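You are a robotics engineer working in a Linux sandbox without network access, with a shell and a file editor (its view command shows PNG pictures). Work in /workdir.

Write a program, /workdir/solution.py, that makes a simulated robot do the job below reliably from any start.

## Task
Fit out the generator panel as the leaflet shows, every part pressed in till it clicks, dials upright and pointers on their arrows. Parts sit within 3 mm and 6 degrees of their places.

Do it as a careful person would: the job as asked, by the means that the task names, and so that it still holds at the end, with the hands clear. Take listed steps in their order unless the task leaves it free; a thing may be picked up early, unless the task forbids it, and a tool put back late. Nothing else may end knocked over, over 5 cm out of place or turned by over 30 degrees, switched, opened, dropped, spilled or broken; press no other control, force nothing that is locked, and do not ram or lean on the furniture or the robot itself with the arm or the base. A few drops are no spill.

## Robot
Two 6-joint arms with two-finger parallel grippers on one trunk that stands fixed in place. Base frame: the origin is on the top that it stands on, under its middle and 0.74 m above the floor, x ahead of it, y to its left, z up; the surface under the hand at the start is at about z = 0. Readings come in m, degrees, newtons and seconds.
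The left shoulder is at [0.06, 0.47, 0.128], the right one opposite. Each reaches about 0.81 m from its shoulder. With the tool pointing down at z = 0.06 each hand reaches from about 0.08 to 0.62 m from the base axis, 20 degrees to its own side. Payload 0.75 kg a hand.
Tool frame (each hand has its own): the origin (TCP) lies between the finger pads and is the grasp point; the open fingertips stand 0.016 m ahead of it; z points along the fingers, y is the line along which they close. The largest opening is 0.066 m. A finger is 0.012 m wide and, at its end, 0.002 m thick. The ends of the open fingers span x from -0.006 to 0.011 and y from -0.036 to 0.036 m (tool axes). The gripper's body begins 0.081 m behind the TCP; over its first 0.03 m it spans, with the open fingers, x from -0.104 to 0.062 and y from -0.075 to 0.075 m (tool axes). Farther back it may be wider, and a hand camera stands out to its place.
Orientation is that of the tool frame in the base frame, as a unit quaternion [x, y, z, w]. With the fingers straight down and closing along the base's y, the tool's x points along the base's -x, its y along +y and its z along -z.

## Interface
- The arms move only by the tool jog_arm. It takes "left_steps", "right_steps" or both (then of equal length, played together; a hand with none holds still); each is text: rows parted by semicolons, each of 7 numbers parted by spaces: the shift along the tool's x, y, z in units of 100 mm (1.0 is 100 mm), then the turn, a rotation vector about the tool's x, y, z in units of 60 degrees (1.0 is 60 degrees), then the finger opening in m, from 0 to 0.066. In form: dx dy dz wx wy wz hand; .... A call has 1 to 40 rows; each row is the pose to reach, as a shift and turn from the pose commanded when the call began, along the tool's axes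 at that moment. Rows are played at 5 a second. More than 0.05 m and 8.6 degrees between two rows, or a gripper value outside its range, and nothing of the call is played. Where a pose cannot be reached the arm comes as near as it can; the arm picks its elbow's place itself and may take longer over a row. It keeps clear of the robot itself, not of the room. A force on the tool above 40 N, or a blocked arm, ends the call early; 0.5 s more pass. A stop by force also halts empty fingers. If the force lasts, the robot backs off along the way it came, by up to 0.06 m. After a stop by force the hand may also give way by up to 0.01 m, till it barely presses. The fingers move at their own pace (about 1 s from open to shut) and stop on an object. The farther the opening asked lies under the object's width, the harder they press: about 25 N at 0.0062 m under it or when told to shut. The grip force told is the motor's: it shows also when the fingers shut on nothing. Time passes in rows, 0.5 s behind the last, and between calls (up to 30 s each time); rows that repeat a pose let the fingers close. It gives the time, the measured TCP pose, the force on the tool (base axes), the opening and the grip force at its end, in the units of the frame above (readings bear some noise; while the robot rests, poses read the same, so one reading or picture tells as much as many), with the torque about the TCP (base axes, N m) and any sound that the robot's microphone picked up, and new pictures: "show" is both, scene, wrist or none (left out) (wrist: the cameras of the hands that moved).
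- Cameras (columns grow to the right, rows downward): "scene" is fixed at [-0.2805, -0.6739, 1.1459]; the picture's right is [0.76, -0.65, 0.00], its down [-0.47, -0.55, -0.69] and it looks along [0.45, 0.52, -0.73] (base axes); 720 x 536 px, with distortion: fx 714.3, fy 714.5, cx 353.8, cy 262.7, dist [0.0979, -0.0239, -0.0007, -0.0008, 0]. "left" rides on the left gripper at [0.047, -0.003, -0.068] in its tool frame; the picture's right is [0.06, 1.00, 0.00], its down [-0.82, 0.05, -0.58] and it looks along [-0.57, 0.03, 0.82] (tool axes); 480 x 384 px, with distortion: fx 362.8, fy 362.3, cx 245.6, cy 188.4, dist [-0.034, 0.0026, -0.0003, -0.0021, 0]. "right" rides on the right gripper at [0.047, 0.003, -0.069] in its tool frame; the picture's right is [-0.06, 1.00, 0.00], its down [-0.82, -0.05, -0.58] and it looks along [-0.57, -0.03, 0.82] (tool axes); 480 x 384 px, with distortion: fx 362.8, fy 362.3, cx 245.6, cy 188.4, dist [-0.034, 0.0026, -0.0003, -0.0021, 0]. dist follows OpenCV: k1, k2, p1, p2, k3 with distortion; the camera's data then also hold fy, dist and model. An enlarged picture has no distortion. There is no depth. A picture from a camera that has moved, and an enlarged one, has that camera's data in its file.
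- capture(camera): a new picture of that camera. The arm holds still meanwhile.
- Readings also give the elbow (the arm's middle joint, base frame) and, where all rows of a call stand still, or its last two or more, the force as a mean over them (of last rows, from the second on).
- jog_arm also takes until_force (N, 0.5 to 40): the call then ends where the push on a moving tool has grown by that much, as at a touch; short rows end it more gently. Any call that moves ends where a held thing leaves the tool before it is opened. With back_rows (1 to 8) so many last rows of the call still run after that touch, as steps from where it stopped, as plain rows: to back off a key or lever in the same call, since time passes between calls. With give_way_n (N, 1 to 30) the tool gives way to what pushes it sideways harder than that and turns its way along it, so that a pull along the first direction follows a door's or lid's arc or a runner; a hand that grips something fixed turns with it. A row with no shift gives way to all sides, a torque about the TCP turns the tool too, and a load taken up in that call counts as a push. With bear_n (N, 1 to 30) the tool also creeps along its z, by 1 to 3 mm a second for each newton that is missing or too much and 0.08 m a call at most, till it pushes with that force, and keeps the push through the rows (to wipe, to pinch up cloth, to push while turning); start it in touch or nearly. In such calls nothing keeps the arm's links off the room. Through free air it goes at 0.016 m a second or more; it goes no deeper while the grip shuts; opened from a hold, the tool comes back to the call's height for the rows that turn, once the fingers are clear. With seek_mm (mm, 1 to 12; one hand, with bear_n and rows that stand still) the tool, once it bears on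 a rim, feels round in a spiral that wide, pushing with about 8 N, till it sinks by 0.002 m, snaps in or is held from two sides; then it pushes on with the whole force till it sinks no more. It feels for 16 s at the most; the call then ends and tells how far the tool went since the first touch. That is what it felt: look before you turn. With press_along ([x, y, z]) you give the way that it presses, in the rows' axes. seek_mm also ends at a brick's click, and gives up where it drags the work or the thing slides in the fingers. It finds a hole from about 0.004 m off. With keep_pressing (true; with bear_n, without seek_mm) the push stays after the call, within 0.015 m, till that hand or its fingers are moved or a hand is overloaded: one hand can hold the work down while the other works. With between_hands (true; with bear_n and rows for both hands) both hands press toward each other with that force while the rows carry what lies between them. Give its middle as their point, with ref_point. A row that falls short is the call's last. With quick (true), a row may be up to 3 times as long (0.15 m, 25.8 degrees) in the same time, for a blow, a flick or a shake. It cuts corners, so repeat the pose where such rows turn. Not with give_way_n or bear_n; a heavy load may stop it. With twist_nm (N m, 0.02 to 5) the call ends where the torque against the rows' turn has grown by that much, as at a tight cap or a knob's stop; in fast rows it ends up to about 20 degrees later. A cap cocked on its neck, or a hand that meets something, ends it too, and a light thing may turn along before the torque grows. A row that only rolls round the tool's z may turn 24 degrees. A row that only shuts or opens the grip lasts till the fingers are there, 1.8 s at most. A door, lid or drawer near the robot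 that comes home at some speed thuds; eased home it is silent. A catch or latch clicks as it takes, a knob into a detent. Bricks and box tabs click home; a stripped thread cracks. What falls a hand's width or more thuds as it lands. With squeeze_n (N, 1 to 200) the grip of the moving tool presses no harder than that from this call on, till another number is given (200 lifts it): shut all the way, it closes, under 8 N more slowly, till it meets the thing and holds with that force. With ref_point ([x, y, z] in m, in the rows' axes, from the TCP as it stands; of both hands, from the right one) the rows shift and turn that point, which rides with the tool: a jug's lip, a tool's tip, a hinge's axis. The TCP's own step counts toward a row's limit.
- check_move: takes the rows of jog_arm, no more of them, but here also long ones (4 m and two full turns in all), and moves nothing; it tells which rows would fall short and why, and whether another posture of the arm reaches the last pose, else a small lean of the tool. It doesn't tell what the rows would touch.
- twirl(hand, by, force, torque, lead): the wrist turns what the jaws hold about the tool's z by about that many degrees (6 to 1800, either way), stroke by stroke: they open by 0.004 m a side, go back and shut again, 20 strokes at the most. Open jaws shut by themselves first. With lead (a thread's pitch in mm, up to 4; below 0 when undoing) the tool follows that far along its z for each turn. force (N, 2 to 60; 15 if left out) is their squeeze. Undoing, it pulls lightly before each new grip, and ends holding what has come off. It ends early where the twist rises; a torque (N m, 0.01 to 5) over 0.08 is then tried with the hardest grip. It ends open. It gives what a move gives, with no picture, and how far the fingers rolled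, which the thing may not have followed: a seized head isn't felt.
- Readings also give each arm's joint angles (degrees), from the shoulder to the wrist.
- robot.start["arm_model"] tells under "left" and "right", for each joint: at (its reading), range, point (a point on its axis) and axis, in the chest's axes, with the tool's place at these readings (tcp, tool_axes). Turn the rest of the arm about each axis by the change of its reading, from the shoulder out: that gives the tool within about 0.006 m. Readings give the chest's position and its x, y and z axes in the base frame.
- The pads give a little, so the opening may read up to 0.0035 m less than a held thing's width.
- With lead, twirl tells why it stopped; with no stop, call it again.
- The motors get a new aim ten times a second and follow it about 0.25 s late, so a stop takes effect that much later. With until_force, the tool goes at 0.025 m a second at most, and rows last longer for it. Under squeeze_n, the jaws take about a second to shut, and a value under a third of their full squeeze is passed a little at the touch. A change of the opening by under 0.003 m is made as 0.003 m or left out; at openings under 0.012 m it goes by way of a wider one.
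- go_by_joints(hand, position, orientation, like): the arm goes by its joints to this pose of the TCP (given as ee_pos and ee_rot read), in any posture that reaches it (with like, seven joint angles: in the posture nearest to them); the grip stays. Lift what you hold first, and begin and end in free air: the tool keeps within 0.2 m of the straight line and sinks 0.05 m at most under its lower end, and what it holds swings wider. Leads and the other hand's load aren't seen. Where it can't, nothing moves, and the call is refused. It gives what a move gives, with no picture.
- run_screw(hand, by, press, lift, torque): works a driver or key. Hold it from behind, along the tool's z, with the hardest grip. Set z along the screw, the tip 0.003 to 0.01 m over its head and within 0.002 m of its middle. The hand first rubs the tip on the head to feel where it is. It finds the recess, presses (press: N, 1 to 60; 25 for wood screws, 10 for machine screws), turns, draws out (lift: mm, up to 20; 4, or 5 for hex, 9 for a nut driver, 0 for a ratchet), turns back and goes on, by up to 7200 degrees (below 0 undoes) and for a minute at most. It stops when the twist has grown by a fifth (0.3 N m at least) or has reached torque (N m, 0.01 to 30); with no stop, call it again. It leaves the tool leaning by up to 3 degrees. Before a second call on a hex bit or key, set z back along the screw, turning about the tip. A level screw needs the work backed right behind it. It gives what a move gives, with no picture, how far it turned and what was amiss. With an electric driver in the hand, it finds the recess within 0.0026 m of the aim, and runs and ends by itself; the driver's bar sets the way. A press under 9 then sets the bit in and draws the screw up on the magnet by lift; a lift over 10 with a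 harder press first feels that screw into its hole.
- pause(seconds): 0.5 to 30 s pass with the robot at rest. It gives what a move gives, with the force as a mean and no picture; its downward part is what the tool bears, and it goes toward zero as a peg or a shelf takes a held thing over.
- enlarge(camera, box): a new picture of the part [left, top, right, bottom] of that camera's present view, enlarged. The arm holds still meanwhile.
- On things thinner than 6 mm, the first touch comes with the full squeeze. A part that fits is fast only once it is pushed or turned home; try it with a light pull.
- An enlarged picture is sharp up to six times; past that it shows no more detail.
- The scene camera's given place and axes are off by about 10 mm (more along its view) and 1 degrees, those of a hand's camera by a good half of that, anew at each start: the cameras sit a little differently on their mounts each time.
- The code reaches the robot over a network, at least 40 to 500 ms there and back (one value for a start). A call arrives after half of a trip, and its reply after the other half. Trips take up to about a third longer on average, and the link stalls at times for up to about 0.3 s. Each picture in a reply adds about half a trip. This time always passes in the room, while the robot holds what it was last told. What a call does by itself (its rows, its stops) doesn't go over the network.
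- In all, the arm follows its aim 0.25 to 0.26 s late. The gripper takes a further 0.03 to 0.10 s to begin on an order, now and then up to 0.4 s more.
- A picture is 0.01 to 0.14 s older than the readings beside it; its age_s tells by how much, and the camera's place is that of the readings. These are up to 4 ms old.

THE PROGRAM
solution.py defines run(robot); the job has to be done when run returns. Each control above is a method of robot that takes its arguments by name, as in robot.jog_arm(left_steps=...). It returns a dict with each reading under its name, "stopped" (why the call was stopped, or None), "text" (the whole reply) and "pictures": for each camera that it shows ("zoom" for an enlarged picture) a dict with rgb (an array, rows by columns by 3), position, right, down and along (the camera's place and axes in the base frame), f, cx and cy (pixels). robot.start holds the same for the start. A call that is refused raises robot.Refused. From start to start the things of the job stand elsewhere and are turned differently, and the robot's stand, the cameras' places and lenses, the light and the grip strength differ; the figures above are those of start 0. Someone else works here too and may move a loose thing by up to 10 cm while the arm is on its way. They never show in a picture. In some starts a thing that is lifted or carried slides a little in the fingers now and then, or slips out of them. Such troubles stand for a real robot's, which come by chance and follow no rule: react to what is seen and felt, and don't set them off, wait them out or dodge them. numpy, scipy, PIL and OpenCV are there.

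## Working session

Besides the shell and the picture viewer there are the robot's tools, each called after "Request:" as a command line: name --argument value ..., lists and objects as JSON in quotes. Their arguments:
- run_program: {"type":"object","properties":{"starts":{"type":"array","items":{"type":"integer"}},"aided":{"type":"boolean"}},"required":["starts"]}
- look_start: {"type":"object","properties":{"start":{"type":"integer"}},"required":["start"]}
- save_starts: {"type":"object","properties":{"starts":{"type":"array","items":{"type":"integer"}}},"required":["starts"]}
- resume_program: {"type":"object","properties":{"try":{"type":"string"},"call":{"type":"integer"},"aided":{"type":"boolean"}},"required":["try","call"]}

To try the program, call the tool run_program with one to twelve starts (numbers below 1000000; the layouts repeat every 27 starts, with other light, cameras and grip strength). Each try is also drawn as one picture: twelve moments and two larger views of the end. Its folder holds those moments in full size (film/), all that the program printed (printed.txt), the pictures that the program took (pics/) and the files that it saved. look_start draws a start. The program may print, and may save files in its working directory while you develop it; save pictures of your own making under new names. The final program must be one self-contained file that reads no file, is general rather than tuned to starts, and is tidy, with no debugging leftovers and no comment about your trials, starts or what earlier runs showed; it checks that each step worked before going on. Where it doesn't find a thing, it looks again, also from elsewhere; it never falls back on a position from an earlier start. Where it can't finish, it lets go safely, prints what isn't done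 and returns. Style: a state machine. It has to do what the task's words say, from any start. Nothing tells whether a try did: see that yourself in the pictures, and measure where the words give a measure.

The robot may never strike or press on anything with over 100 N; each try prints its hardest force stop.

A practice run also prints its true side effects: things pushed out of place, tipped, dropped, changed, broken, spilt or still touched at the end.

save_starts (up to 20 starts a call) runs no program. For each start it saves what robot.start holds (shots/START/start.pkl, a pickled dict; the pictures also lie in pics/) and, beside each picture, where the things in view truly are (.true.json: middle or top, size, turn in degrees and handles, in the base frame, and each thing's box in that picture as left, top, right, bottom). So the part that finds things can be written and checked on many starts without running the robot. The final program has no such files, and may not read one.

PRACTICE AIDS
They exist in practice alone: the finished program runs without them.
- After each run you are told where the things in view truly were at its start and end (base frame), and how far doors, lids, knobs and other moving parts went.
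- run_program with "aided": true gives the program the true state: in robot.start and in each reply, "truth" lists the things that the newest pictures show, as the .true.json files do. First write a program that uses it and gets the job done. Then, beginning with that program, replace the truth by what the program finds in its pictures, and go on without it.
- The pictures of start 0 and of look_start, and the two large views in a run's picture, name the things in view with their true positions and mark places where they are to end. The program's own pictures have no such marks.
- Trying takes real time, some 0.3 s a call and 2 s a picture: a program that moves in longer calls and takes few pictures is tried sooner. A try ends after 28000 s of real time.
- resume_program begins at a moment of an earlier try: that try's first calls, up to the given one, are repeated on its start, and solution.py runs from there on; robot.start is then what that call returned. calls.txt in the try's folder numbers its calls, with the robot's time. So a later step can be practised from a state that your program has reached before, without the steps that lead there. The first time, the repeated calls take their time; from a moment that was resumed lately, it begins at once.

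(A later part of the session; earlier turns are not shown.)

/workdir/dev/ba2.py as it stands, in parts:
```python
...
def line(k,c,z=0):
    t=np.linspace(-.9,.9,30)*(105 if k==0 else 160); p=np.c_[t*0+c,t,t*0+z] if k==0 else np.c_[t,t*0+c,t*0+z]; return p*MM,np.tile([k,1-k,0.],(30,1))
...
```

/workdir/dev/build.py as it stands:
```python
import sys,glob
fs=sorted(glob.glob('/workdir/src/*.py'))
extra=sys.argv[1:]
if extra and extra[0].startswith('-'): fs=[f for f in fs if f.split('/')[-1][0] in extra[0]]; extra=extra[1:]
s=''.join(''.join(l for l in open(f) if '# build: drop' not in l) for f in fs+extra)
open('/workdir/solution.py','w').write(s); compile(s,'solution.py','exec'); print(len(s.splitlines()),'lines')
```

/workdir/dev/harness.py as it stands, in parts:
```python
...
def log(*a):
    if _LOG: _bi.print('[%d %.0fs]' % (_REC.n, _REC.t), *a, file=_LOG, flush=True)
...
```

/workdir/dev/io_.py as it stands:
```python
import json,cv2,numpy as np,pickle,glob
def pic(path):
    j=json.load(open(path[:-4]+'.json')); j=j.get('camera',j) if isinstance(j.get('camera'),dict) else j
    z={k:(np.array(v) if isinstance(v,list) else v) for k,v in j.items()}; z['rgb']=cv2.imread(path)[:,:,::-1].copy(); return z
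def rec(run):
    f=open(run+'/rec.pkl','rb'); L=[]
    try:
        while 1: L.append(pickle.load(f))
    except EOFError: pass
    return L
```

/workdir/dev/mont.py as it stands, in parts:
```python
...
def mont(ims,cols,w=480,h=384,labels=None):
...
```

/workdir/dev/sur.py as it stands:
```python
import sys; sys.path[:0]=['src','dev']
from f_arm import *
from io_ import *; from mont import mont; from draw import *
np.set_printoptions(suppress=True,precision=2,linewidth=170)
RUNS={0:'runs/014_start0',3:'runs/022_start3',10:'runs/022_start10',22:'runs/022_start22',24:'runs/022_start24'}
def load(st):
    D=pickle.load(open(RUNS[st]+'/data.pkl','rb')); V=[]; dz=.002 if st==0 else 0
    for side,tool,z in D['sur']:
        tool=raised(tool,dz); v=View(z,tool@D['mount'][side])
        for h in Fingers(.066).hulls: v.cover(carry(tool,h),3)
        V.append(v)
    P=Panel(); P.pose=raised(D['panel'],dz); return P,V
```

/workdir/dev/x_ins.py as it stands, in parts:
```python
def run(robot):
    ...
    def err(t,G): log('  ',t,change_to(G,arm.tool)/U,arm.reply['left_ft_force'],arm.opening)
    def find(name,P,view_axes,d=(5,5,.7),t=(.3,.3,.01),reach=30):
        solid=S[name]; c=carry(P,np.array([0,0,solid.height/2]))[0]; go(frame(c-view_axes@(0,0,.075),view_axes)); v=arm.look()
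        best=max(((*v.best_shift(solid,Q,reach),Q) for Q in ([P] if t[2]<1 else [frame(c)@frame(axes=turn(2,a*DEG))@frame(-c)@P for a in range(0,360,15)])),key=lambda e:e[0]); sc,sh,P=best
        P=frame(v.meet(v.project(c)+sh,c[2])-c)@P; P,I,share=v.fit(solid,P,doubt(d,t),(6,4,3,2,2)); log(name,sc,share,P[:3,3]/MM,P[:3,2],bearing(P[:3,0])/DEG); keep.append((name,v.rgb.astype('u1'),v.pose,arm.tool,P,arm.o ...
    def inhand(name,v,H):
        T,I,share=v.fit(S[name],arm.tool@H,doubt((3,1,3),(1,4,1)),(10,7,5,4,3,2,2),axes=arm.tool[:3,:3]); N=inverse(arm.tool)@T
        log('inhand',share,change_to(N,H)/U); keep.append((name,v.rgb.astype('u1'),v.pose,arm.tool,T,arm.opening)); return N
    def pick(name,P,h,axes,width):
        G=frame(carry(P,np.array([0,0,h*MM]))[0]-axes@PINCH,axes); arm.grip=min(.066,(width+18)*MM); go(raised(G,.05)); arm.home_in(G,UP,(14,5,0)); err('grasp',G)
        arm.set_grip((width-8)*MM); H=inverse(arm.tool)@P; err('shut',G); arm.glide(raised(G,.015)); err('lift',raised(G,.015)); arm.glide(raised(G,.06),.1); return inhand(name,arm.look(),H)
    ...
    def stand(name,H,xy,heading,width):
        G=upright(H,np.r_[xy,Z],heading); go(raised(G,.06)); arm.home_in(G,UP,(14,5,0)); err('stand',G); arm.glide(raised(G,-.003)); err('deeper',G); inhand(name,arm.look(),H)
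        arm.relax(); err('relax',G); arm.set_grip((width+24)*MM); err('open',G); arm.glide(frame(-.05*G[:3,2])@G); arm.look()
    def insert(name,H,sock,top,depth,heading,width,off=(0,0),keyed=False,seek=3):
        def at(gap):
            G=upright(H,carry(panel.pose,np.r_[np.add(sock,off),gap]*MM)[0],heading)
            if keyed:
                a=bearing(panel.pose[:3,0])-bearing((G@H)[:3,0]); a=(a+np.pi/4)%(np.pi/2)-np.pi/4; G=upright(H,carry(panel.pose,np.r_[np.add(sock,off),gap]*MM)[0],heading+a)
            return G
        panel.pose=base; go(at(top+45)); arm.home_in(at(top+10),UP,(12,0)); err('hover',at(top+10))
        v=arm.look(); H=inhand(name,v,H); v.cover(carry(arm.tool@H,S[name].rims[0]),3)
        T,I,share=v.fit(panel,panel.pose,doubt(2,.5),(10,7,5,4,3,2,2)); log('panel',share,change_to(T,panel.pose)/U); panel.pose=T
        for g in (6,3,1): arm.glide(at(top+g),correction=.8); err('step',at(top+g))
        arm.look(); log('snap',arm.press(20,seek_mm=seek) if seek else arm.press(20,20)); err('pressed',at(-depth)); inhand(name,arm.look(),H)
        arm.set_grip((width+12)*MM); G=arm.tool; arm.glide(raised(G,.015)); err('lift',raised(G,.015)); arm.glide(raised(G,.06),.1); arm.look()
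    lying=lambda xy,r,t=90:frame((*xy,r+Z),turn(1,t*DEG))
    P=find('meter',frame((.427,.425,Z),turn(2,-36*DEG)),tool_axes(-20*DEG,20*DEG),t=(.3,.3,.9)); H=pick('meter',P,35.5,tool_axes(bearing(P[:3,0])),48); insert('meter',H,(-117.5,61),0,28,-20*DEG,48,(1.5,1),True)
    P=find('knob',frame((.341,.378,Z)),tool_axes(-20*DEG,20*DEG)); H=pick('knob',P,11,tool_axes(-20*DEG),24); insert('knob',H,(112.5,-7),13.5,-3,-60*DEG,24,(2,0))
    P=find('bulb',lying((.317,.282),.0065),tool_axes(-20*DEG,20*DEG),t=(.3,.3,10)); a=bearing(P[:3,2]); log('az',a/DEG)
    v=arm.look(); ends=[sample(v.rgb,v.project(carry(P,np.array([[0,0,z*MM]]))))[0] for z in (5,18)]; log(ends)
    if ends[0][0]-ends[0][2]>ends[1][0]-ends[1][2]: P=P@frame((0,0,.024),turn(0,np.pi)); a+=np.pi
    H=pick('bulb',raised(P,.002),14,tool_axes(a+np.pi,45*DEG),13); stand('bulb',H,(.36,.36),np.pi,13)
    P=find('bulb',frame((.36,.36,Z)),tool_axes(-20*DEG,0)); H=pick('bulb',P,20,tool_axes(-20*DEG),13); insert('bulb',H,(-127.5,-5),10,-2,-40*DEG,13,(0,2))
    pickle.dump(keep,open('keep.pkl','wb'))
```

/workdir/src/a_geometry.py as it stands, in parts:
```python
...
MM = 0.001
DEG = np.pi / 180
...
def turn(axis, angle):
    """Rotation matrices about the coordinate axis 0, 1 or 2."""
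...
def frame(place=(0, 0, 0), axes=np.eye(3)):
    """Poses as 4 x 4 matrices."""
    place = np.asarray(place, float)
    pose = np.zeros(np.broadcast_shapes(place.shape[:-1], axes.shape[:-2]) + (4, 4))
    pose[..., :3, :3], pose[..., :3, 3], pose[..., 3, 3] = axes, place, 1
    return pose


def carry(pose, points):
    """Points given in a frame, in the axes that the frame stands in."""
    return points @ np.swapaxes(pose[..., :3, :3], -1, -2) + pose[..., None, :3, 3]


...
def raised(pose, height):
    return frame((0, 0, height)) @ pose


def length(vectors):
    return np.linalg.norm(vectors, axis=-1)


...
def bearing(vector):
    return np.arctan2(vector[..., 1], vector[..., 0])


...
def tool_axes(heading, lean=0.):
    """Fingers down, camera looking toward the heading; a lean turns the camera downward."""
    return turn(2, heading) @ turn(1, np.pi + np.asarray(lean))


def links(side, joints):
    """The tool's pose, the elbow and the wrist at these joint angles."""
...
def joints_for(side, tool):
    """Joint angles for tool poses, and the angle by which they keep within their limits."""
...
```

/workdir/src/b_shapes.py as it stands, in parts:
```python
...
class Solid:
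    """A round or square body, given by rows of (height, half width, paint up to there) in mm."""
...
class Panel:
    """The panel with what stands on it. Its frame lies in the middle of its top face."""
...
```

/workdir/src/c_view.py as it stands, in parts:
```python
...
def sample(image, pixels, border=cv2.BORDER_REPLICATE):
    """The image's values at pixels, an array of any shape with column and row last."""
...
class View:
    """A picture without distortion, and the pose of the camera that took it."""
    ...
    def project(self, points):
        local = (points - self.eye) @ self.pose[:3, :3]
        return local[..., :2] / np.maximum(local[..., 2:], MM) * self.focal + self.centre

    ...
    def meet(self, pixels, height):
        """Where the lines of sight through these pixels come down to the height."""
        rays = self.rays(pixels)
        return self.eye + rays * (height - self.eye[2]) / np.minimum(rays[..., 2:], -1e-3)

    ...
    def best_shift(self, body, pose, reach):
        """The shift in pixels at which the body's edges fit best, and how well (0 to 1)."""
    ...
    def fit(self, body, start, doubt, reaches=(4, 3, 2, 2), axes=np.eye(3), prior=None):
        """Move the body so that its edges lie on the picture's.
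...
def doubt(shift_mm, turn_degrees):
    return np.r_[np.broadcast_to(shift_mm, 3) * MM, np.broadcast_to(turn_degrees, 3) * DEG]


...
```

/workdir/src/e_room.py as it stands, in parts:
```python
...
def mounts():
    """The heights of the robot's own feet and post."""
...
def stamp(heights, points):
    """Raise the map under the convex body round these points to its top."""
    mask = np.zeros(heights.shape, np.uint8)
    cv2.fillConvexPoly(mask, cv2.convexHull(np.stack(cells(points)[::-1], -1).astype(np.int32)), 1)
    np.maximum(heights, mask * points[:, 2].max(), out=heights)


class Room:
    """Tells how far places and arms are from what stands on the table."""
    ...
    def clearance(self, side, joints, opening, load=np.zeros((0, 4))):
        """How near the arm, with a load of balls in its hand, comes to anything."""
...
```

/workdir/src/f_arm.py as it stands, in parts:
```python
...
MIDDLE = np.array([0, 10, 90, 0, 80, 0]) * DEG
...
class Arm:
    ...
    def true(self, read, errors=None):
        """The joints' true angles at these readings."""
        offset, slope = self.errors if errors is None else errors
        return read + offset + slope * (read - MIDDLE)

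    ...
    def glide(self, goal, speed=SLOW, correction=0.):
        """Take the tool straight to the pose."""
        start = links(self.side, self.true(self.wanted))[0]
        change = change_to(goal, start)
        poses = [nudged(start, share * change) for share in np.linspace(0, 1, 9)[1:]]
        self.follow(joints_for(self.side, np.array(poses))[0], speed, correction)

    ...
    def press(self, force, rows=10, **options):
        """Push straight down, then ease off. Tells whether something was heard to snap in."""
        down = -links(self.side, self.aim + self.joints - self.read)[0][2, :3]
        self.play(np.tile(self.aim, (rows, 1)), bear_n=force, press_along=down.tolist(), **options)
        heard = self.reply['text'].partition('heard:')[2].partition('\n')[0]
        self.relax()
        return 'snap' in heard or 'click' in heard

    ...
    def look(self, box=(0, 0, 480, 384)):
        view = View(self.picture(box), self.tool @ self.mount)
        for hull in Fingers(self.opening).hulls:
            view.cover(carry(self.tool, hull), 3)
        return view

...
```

View /workdir/start0/pics/000_scene.png

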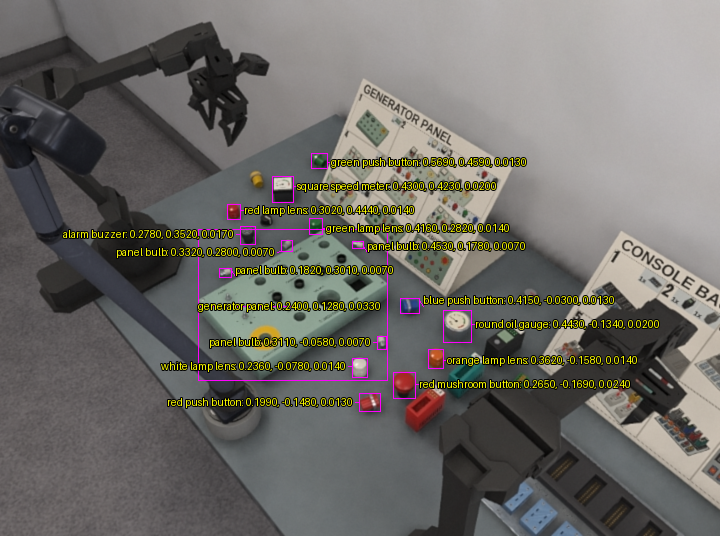

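```bash
cd /workdir && python3 - <<'E'
s=open('dev/x_ins.py').read()
s=s.replace("def insert(name,H,sock,top,depth,heading,width,off=(0,0),keyed=False,seek=3):","def insert(name,H,sock,top,depth,heading,width,off=(0,0),keyed=False,seek=0,forces=(20,30)):")
s=s.replace("arm.look(); log('snap',arm.press(20,seek_mm=seek) if seek else arm.press(20,20)); err('pressed',at(-depth)); inhand(name,arm.look(),H)",
"""arm.look(); arm.glide(at((top-depth)/2)); err('half',at((top-depth)/2)); arm.glide(at(-depth+2)); err('in',at(-depth+2))
        for f in forces:
            sn=arm.press(f,15); log('snap',f,sn); err('pressed',at(-depth))
            if sn: break
        inhand(name,arm.look(),H)""")
i=s.index("    P=find('meter'")
s=s[:i]+'''    def flip(P,name,zs,L):
        v=arm.look(); ends=[sample(v.rgb,v.project(carry(P,np.array([[0,0,z*MM]]))))[0] for z in zs]; log(ends)
        return P@frame((0,0,L),turn(0,np.pi)) if np.ptp(ends[0])>np.ptp(ends[1]) else P
    P=find('bulb',lying((.317,.282),.0065),tool_axes(-20*DEG,20*DEG),t=(.3,.3,10)); P=flip(P,'bulb',(5,18),.024); a=bearing(P[:3,2]); log('az',a/DEG)
    H=pick('bulb',raised(P,.002),14,tool_axes(a+np.pi,45*DEG),13); stand('bulb',H,(.36,.36),np.pi,13)
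    P=find('bulb',frame((.36,.36,Z)),tool_axes(-20*DEG,0)); H=pick('bulb',P,18.5,tool_axes(-20*DEG),13); insert('bulb',H,(-127.5,-5),10,0,-40*DEG,13)
    P=find('meter',frame((.427,.425,Z),turn(2,-36*DEG)),tool_axes(-20*DEG,20*DEG),t=(.3,.3,.9)); H=pick('meter',P,35.5,tool_axes(bearing(P[:3,0])),48); insert('meter',H,(-117.5,61),0,28,-20*DEG,48,(0,0),True)
    P=find('knob',frame((.341,.378,Z)),tool_axes(-20*DEG,20*DEG)); H=pick('knob',P,11,tool_axes(-20*DEG,15*DEG),24); insert('knob',H,(112.5,-7),14,0,-20*DEG,24)
    pickle.dump(keep,open('keep.pkl','wb'))
'''
open('dev/x_ins.py','w').write(s)
E
python3 dev/build.py dev/x_lib.py dev/x_ins.py dev/harness.py; python3 -c "
import json
for t in json.load(open('shots/0/pics/000_scene.true.json'))['things']: print(t['name'],t['centre'],t['yaw'],t['tilt'])"
```

```text
842 lines
generator panel [0.24, 0.128, 0.033] 179.0 0
square speed meter [0.43, 0.423, 0.02] -36.0 0
round oil gauge [0.443, -0.134, 0.02] -105.0 0
alarm buzzer [0.278, 0.352, 0.017] 99.0 0
red mushroom button [0.265, -0.169, 0.024] 39.0 0
panel bulb [0.182, 0.301, 0.007] 164.0 90
panel bulb [0.311, -0.058, 0.007] -119.0 90
panel bulb [0.453, 0.178, 0.007] 123.0 90
panel bulb [0.332, 0.28, 0.007] -160.0 90
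white lamp lens [0.236, -0.078, 0.014] 117.0 0
green lamp lens [0.416, 0.282, 0.014] 5.0 0
orange lamp lens [0.362, -0.158, 0.014] 8.0 0
red lamp lens [0.302, 0.444, 0.014] -50.0 0
blue push button [0.415, -0.03, 0.013] -25.0 83
green push button [0.569, 0.459, 0.013] -81.0 83
red push button [0.199, -0.148, 0.013] 158.0 83
```

Request:
resume_program --try "runs/014_start0" --call 44

```text
start 0: the program ran to its end; ended at 116 s after 10 calls; force stops 1, the hardest at 57 N; side effects: none; picture: runs/023_start0/film.png
truly, at the start (base frame, m): generator panel middle [0.24, 0.128, 0.033], turned 179.0 degrees; square speed meter middle [0.43, 0.423, 0.02], turned -36.0 degrees; round oil gauge middle [0.443, -0.134, 0.02], turned -105.0 degrees; alarm buzzer middle [0.278, 0.352, 0.017], turned 99.0 degrees; red mushroom button middle [0.265, -0.169, 0.024], turned 39.0 degrees; panel bulb middle [0.182, 0.301, 0.007], turned 164.0 degrees; panel bulb middle [0.311, -0.058, 0.007], turned -119.0 degrees; panel bulb middle [0.453, 0.178, 0.007], turned 123.0 degrees; panel bulb middle [0.332, 0.28, 0.007], turned -160.0 degrees; white lamp lens middle [0.236, -0.078, 0.014], turned 117.0 degrees; green lamp lens middle [0.416, 0.282, 0.014], turned 5.0 degrees; orange lamp lens middle [0.362, -0.158, 0.014], turned 8.0 degrees; red lamp lens middle [0.302, 0.444, 0.014], turned -50.0 degrees; blue push button middle [0.415, -0.03, 0.013], turned -25.0 degrees; green push button middle [0.569, 0.459, 0.013], turned -81.0 degrees; red push button middle [0.199, -0.148, 0.013], turned 158.0 degrees
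truly, at the end (base frame, m): generator panel middle [0.24, 0.128, 0.033], turned 179.0 degrees; square speed meter middle [0.43, 0.423, 0.02], turned -36.0 degrees; round oil gauge middle [0.443, -0.134, 0.02], turned -105.0 degrees; alarm buzzer middle [0.278, 0.352, 0.017], turned 99.0 degrees; red mushroom button middle [0.265, -0.169, 0.024], turned 39.0 degrees; panel bulb middle [0.182, 0.301, 0.007], turned 164.0 degrees; panel bulb middle [0.311, -0.058, 0.007], turned -119.0 degrees; panel bulb middle [0.453, 0.178, 0.007], turned 123.0 degrees; panel bulb middle [0.332, 0.28, 0.007], turned -160.0 degrees; white lamp lens middle [0.236, -0.078, 0.014], turned 117.0 degrees; green lamp lens middle [0.416, 0.282, 0.014], turned 5.0 degrees; orange lamp lens middle [0.362, -0.158, 0.014], turned 8.0 degrees; red lamp lens middle [0.302, 0.444, 0.014], turned -50.0 degrees; blue push button middle [0.415, -0.03, 0.013], turned -25.0 degrees; green push button middle [0.569, 0.459, 0.013], turned -81.0 degrees; red push button middle [0.199, -0.148, 0.013], turned 158.0 degrees
CRASH Trouble('the left arm was halted: stopped in row 5 (left hand): the force on the tool passed its limit at 57 N (the readings are from after the stop); the commanded pose is now the measured one')
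```

```bash
cd /workdir && cat runs/023_start0/log.txt | head -20; cat runs/023_start0/calls.txt | tail -8 | cut -c1-400; ls runs/023_start0/pics runs/023_start0/film
```

```text
[5 105s] bulb 0.3315080593480567 0.7551020408163265 [337.95 286.97   4.53] [-0.94 -0.34  0.  ] -157.699601831562
[6 105s] [array([194.57, 193.19, 184.37], dtype=float32), array([145.  , 147.1 , 148.43], dtype=float32)]
[6 105s] az 20.03566887742688
[9 115s]    < jog_arm stopped in row 5 (left hand): the force on the tool passed its limit at 57 N (the readings are from after the stop); the commanded pose is now the measured one stops so far: 1, the hardest at 57 N | stopped in row 5 (left hand): the force on the tool passed its limit at 57 N (the readings are from after the stop); the commanded pose is now the measured one
[10 116s]    < go_by_joints None stops so far: 1, the hardest at 57 N
[10 116s] Traceback (most recent call last):
  File "solution.py", line 839, in run
    _run(_REC)
    ~~~~^^^^^^
  File "solution.py", line 807, in run
    H=pick('bulb',raised(P,.002),14,tool_axes(a+np.pi,45*DEG),13); stand('bulb',H,(.36,.36),np.pi,13)
  File "solution.py", line 778, in pick
    G=frame(carry(P,np.array([0,0,h*MM]))[0]-axes@PINCH,axes); arm.grip=min(.066,(width+18)*MM); go(raised(G,.05)); arm.home_in(G,UP,(14,5,0)); err('grasp',G)
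                                                                                                                    ~~~~~~~~~~~^^^^^^^^^^^^^^^
  File "solution.py", line 679, in home_in
    self.glide(frame(gap * MM * back) @ goal, correction=.8 if count else 0)
    ~~~~~~~~~~^^^^^^^^^^^^^^^^^^^^^^^^^^^^^^^^^^^^^^^^^^^^^^^^^^^^^^^^^^^^^^
  File "solution.py", line 674, in glide
    self.follow(joints_for(self.side, np.array(poses))[0], speed, correction)
    ~~~~~~~~~~~^^^^^^^^^^^^^^^^^^^^^^^^^^^^^^^^^^^^^^^^^^^^^^^^^^^^^^^^^^^^^^
47 102.5 s go_by_joints
48 105.4 s jog_arm
49 105.8 s enlarge
50 106.3 s enlarge
51 110.9 s jog_arm
52 112.8 s jog_arm
53 114.6 s jog_arm
54 115.6 s go_by_joints
runs/023_start0/film:
00_94s.png
01_94s.png
02_99s.png
03_99s.png
04_99s.png
05_105s.png
06_105s.png
07_111s.png
08_111s.png
09_111s.png
10_116s.png
11_116s.png

runs/023_start0/pics:
065_zoom.json
065_zoom.png
066_zoom.json
066_zoom.png
```

View /workdir/runs/023_start0/film.png

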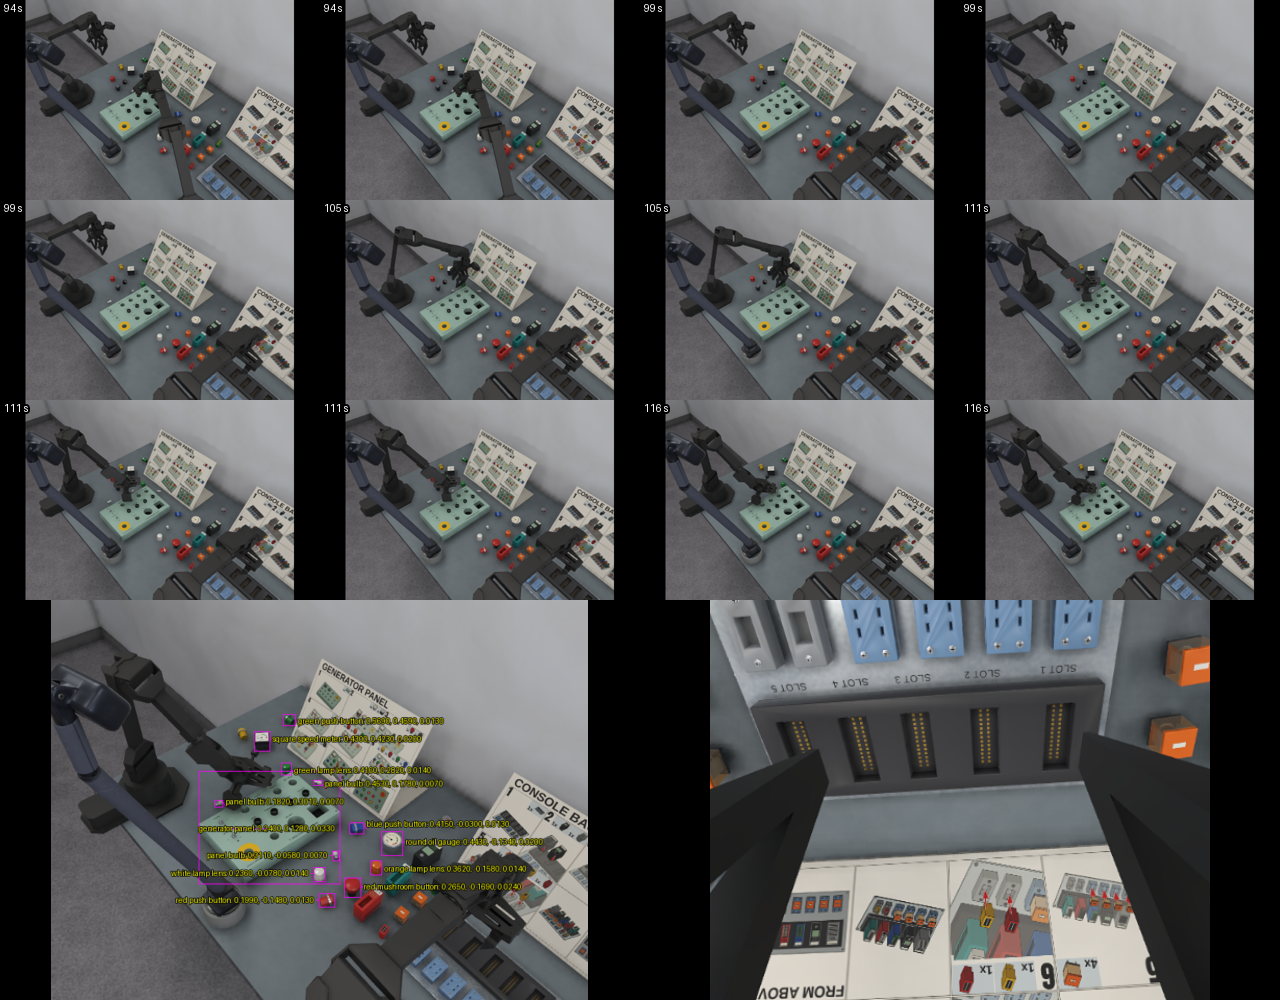

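```bash
cd /workdir && cat > dev/t_a.py <<'E'
from sur import *
D=pickle.load(open('runs/014_start0/data.pkl','rb')); print(D.keys())
for k in D:
    if isinstance(D[k],list): print(k,len(D[k]),[type(x).__name__ if not isinstance(x,str) else x for x in D[k][0]])
k=[k for k in D if k not in('cal','sur','panel','errors','mount')][0]
ims=[];lab=[]
for e in D[k]:
    z=[x for x in e if isinstance(x,dict)][0]; ims.append(z['rgb'][:,:,::-1]); lab.append(str(len(ims)-1)+' '+' '.join(x for x in e if isinstance(x,str)))
cv2.imwrite('v/m.jpg',mont(ims,6,300,240,lab))
R=rec('runs/023_start0'); r=R[-2][2]
tool=frame(r['left_ee_pos'],Rotation.from_quat(r['left_ee_rot']).as_matrix()); q=joints_for('left',tool)[0]; o,s=D['errors']['left']; q=q+o+s*(q-MIDDLE)
h=mounts(); stamp(h,carry(D['panel'],Panel().corners)); print('model clearance at the stop',Room(h).clearance('left',q,.031), links('left',q)[0][:3,3])
E
PYTHONPATH=dev python3 dev/t_a.py
```

```text
Traceback (most recent call last):
  File "/workdir/dev/t_a.py", line 1, in <module>
    from sur import *
  File "/workdir/dev/sur.py", line 2, in <module>
    from f_arm import *
  File "/workdir/src/f_arm.py", line 1, in <module>
    from e_room import *  # build: drop
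    ^^^^^^^^^^^^^^^^^^^^
  File "/workdir/src/e_room.py", line 1, in <module>
    from c_view import *  # build: drop
    ^^^^^^^^^^^^^^^^^^^^
  File "/workdir/src/c_view.py", line 1, in <module>
    from b_shapes import *  # build: drop
    ^^^^^^^^^^^^^^^^^^^^^^
  File "/workdir/src/b_shapes.py", line 1, in <module>
    from a_geometry import *  # build: drop
    ^^^^^^^^^^^^^^^^^^^^^^^^
  File "/workdir/src/a_geometry.py", line 7, in <module>
    import cv2
ModuleNotFoundError: No module named 'cv2'
```

View /workdir/v/m.jpg

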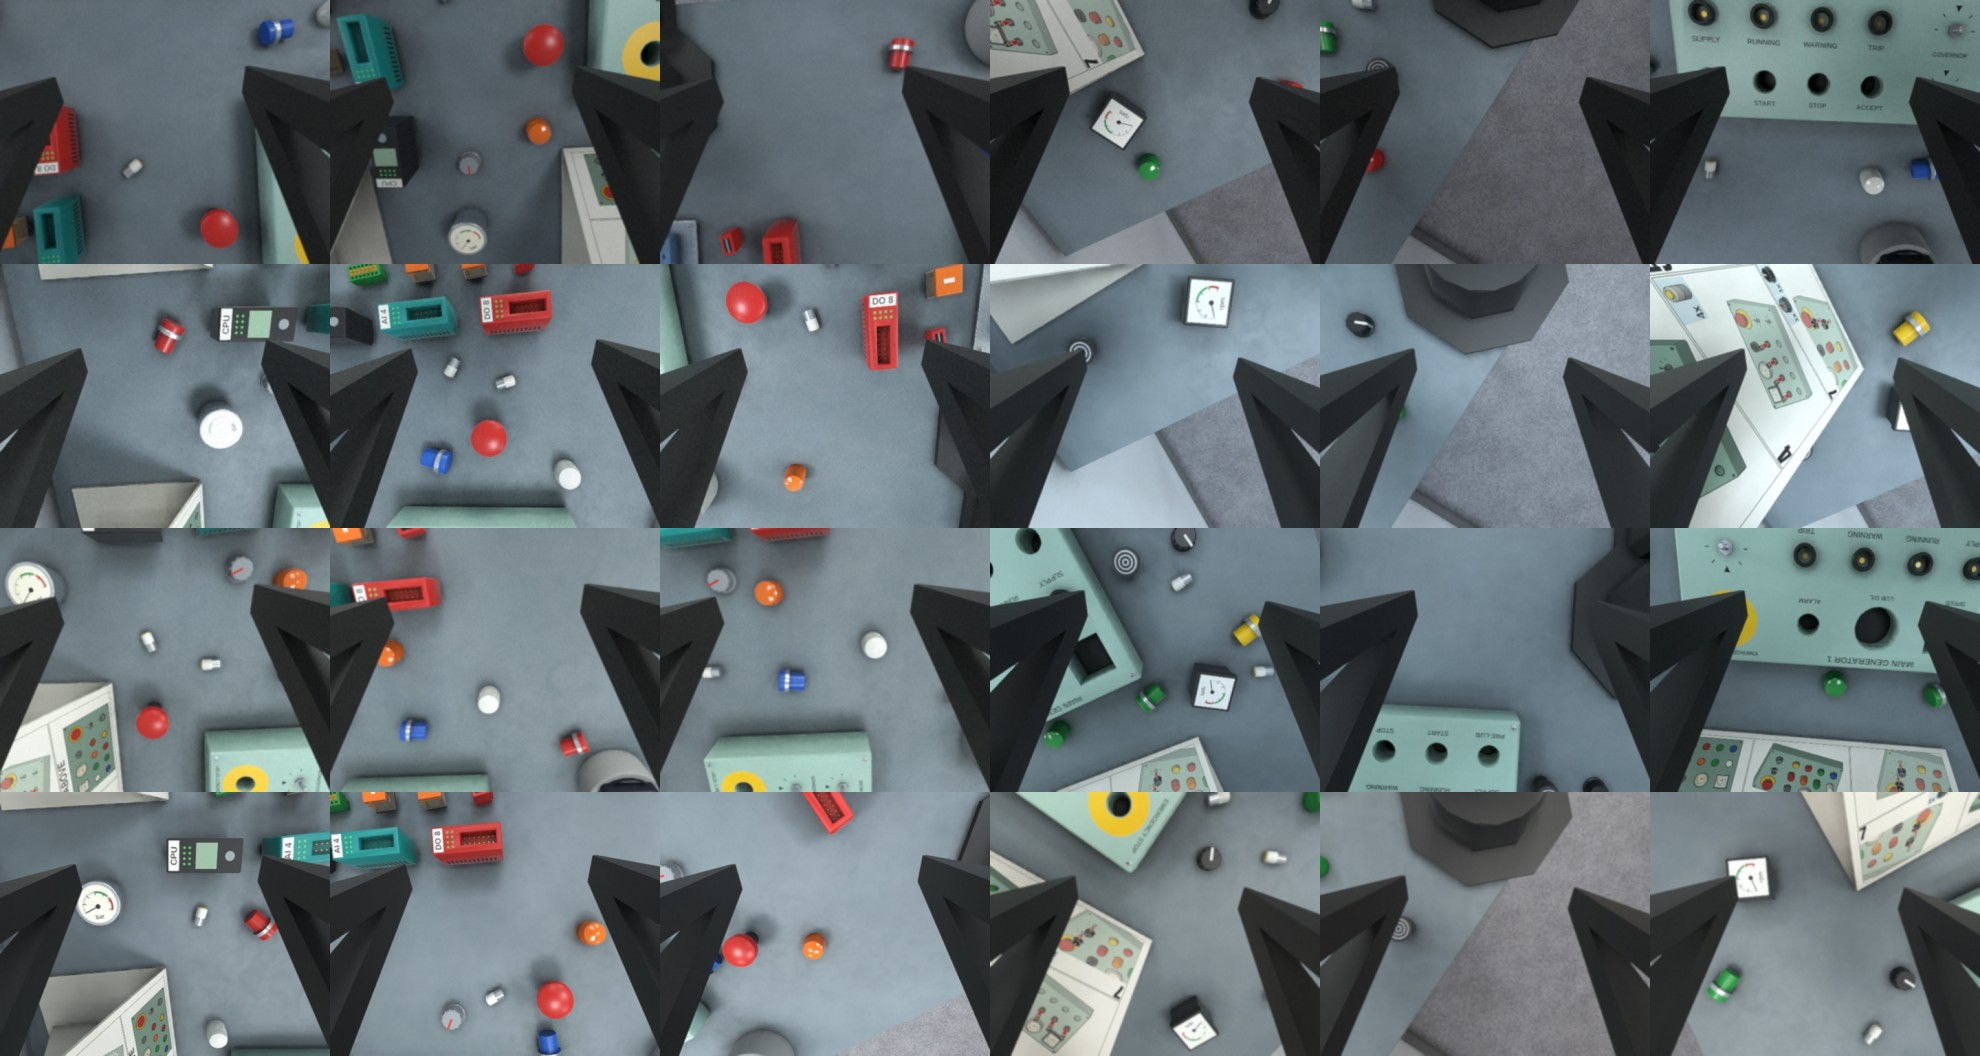

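```bash
cd /workdir && python3 dev/t_a.py
```

```text
dict_keys(['cal', 'sur', 'close', 'moves', 'scene', 'truth', 'panel', 'errors', 'mount'])
cal 16 ['left', 'ndarray', 'dict', 'ndarray', 'ndarray', 'ndarray', 'float64']
sur 26 ['right', 'ndarray', 'dict']
close 28 ['right', 'ndarray', 'dict', 'dict']
moves 63 ['right', 'ndarray', 'ndarray']Traceback (most recent call last):
  File "/workdir/dev/t_a.py", line 4, in <module>
    if isinstance(D[k],list): print(k,len(D[k]),[type(x).__name__ if not isinstance(x,str) else x for x in D[k][0]])
                                                                                                           ~~~~^^^
IndexError: list index out of range
```

View /workdir/v/m.jpg

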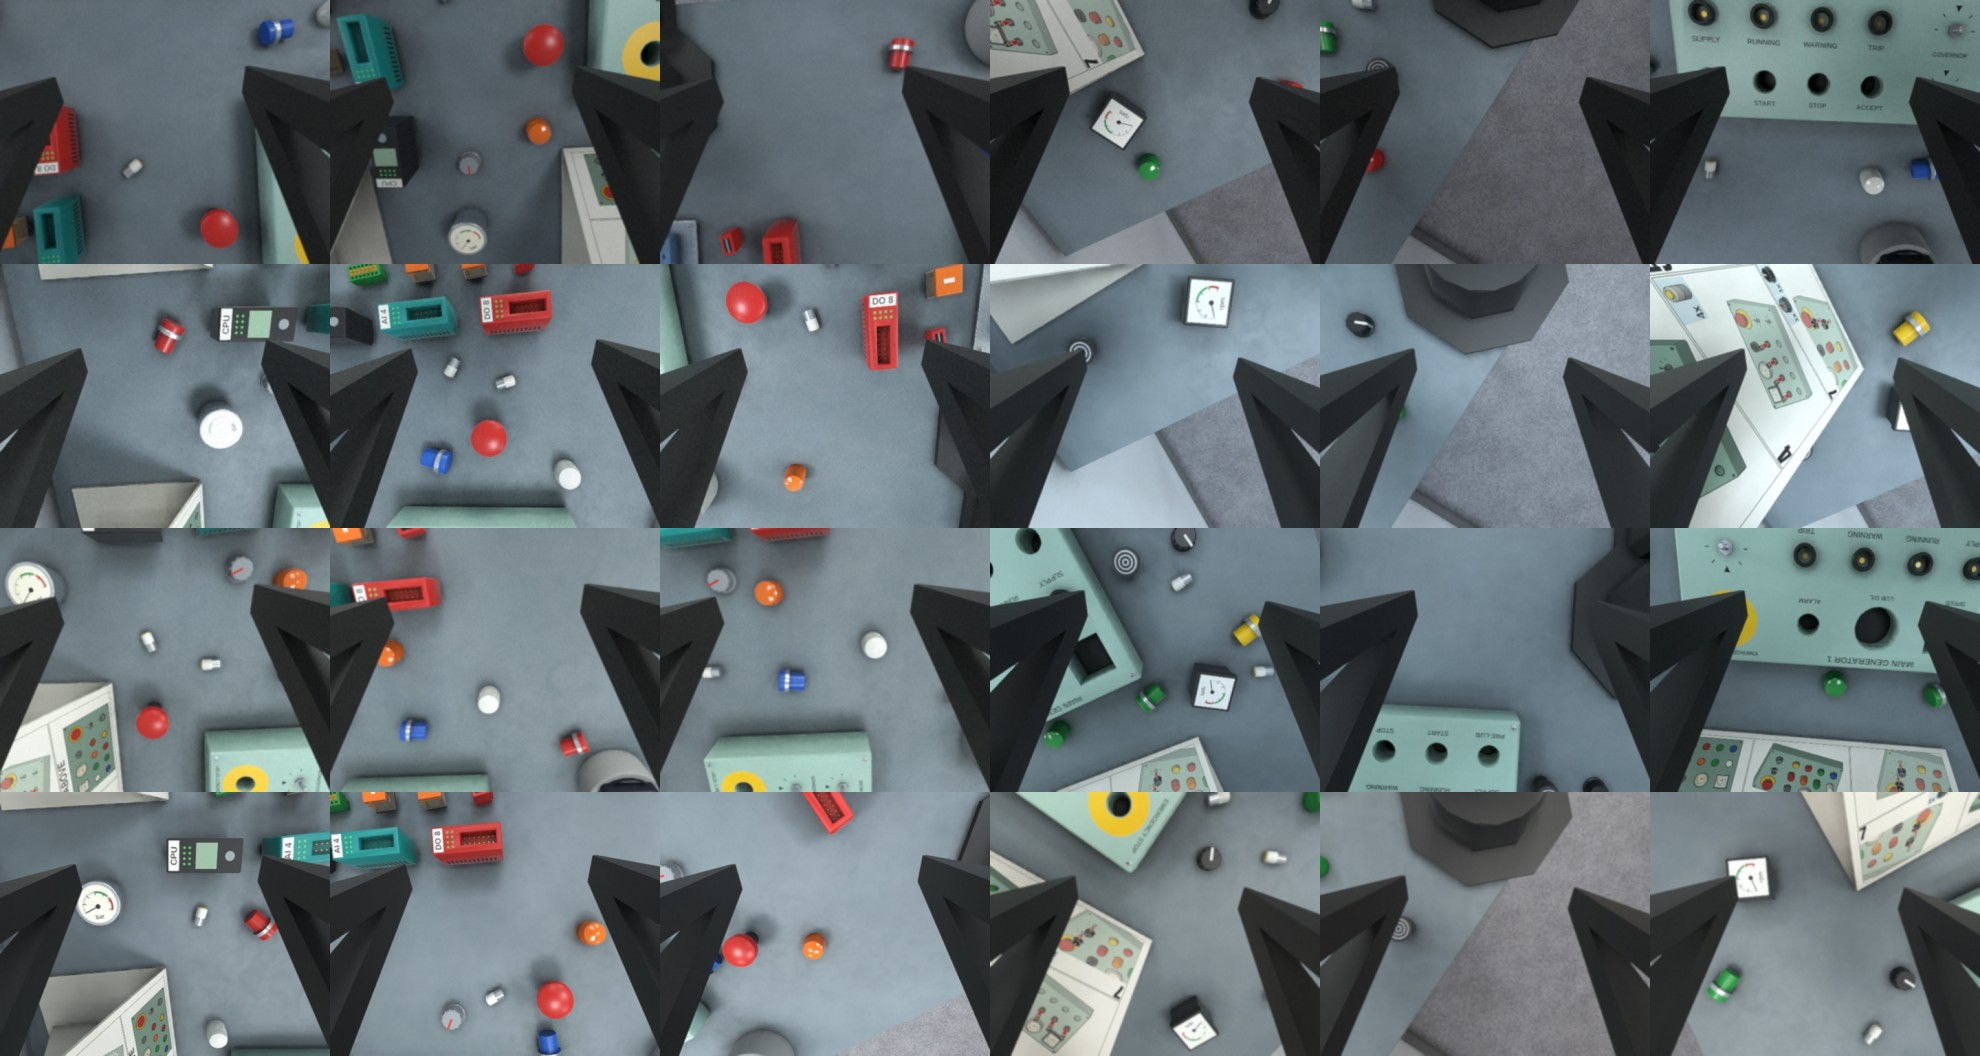

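```bash
cd /workdir && cat > dev/t_a.py <<'E'
from sur import *
D=pickle.load(open('runs/014_start0/data.pkl','rb'))
ims=[];lab=[]
for e in D['close']:
    z=[x for x in e if isinstance(x,dict) and 'rgb' in x][0]; t=[x for x in e if isinstance(x,dict) and 'rgb' not in x][0]
    v=View(z,e[1]@D['mount'][e[0]]); c=v.project(np.array(t['centre'])); ims.append(cv2.getRectSubPix(z['rgb'][:,:,::-1].copy(),(150,150),tuple(c))); lab.append(t['name'][:14]+' %d'%t['yaw'])
cv2.imwrite('v/m.jpg',mont(ims,7,220,220,lab))
R=rec('runs/023_start0'); r=R[-2][2]
tool=frame(r['left_ee_pos'],Rotation.from_quat(r['left_ee_rot']).as_matrix()); q=joints_for('left',tool)[0]; o,s=D['errors']['left']; q=q+o+s*(q-MIDDLE)
h=mounts(); stamp(h,carry(D['panel'],Panel().corners)); print('model clearance at the stop',Room(h).clearance('left',q,.031)/MM, links('left',q)[0][:3,3]/MM)
E
python3 dev/t_a.py
```

```text
model clearance at the stop -5.999999999999998 [320.8  272.64  57.38]
```

View /workdir/v/m.jpg

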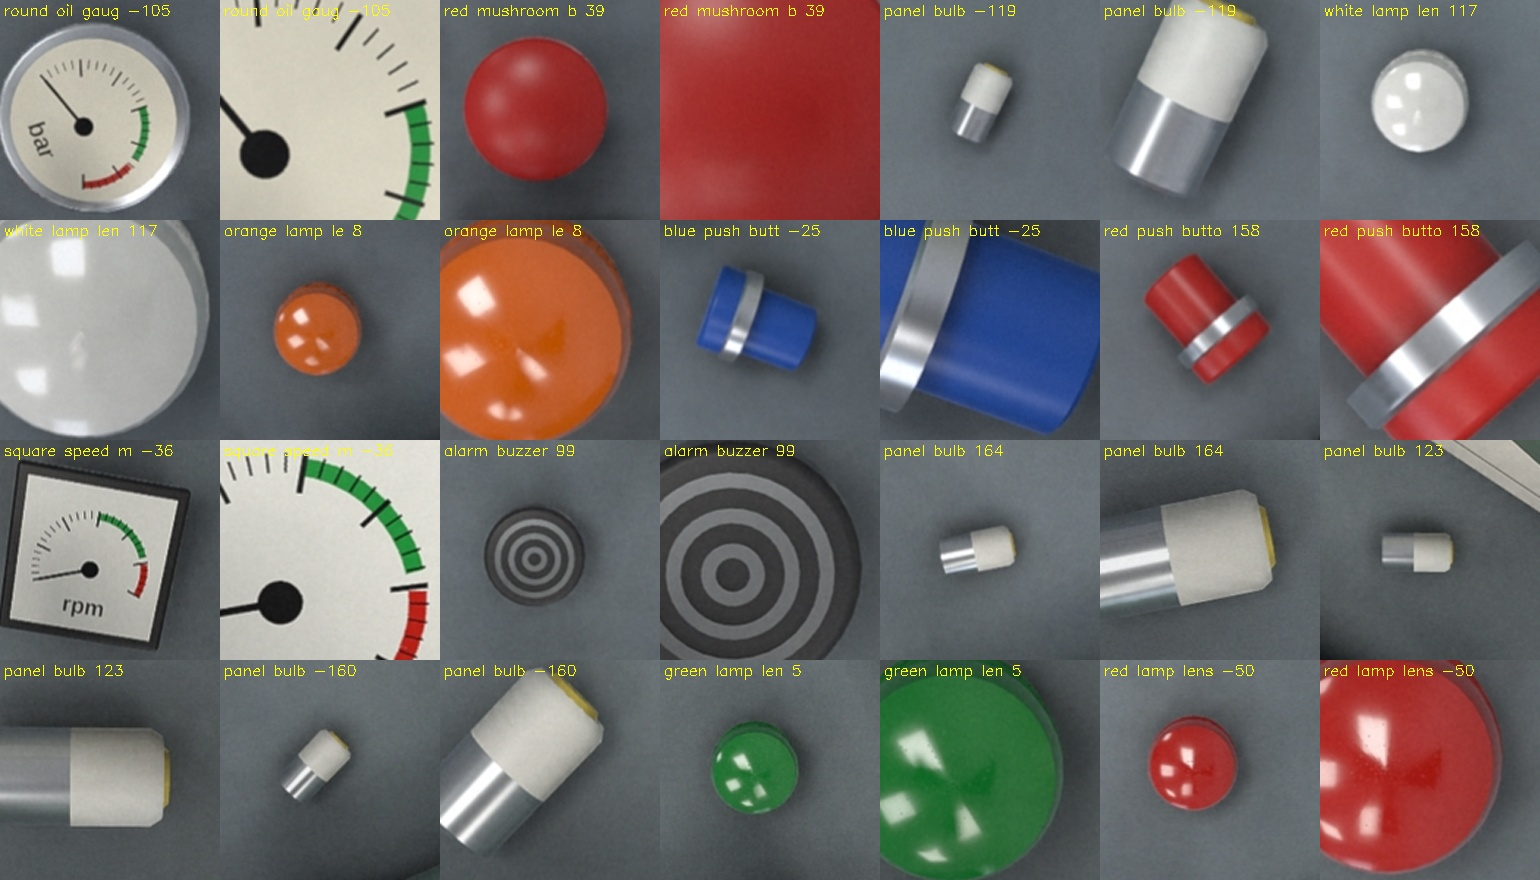

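```bash
cd /workdir && cat > dev/t_a.py <<'E'
from sur import *
D=pickle.load(open('runs/014_start0/data.pkl','rb'))
S={'squ':Solid((0,22,0),(28.3,22,0),(28.3,23.9,0),(38.6,23.9,0),(39,20.4,0),(39,0,0),square=True),'rou':Solid((0,22.5,0),(28,22.5,0),(28,26,0),(38,26,0),(39,22.3,0),(39,0,0))}
ims=[]
for e in D['close']:
    z=[x for x in e if isinstance(x,dict) and 'rgb' in x][0]; t=[x for x in e if isinstance(x,dict) and 'rgb' not in x][0]
    if t['name'][:3] not in S or z['f']<600: continue
    s=S[t['name'][:3]]; v=View(z,raised(e[1],.002)@D['mount'][e[0]]); P=frame((*t['centre'][:2],0),turn(2,t['yaw']*DEG))
    sc,sh=v.best_shift(s,P,36); c=carry(P,np.array([0,0,.039]))[0]; P=frame(v.meet(v.project(c)+sh,c[2])-c)@P
    P,I,sh=v.fit(s,P,doubt((5,5,2),(.3,.3,.001)),(10,7,5,3,2)); print(t['name'],sh,P[:3,3]/MM)
    g=np.stack(np.broadcast_arrays(np.arange(-300,300)*.08*MM,-np.arange(-300,300)[:,None]*.08*MM,.039),-1)
    im=sample(v.rgb,v.project(g@P[:3,:3].T+P[:3,3])); 
    r=im-im.mean(2,keepdims=True); L=im.mean(2)
    dark=(L<70)&(np.ptp(im,axis=2)<25)&(length(g[...,:2])<.017); dt=cv2.distanceTransform(dark.astype('u1'),2,5); hub=g[dt>dt.max()*.8].mean(0); print('hub',hub/MM,dt.max()*.08)
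    for n,m in (('green',r[...,1]>25),('red',r[...,0]>40),('needle',dark&(length(g-hub)>.004)&(length(g-hub)<.011)&(g[...,0]<-.003)&(g[...,1]>-.0105))):
        d=g[m]-hub; a=(bearing(d)/DEG+90)%360-90; print(n,np.percentile(a,[.5,50,99.5]),np.percentile(length(d),[2,98])/MM)
    im=im[:,:,::-1].astype('u1').copy(); cv2.line(im,(300,0),(300,600),(255,0,0)); cv2.line(im,(0,300),(600,300),(255,0,0)); ims.append(im)
cv2.imwrite('v/m.jpg',mont(ims,2,500,500))
E
python3 dev/t_a.py
```

```text
round oil gauge 0.8015267175572519 [ 438.95 -132.42   -1.1 ]
hub [ 0.03 -2.68 39.  ] 2.4605274
green [39.28 64.79 88.79] [15.48 17.52]
red [-18.66   4.71  29.7 ] [15.53 17.59]
needle [196.57 200.01 203.55] [ 4.16 10.86]
square speed meter 0.5227272727272727 [425.01 425.07   1.24]
hub [-0.   -2.47 39.  ] 2.3330235
green [22.95 55.89 87.78] [14.21 16.14]
red [-19.56  -2.7   14.09] [14.24 16.21]
needle [195.01 199.03 202.44] [ 4.16 10.85]
```

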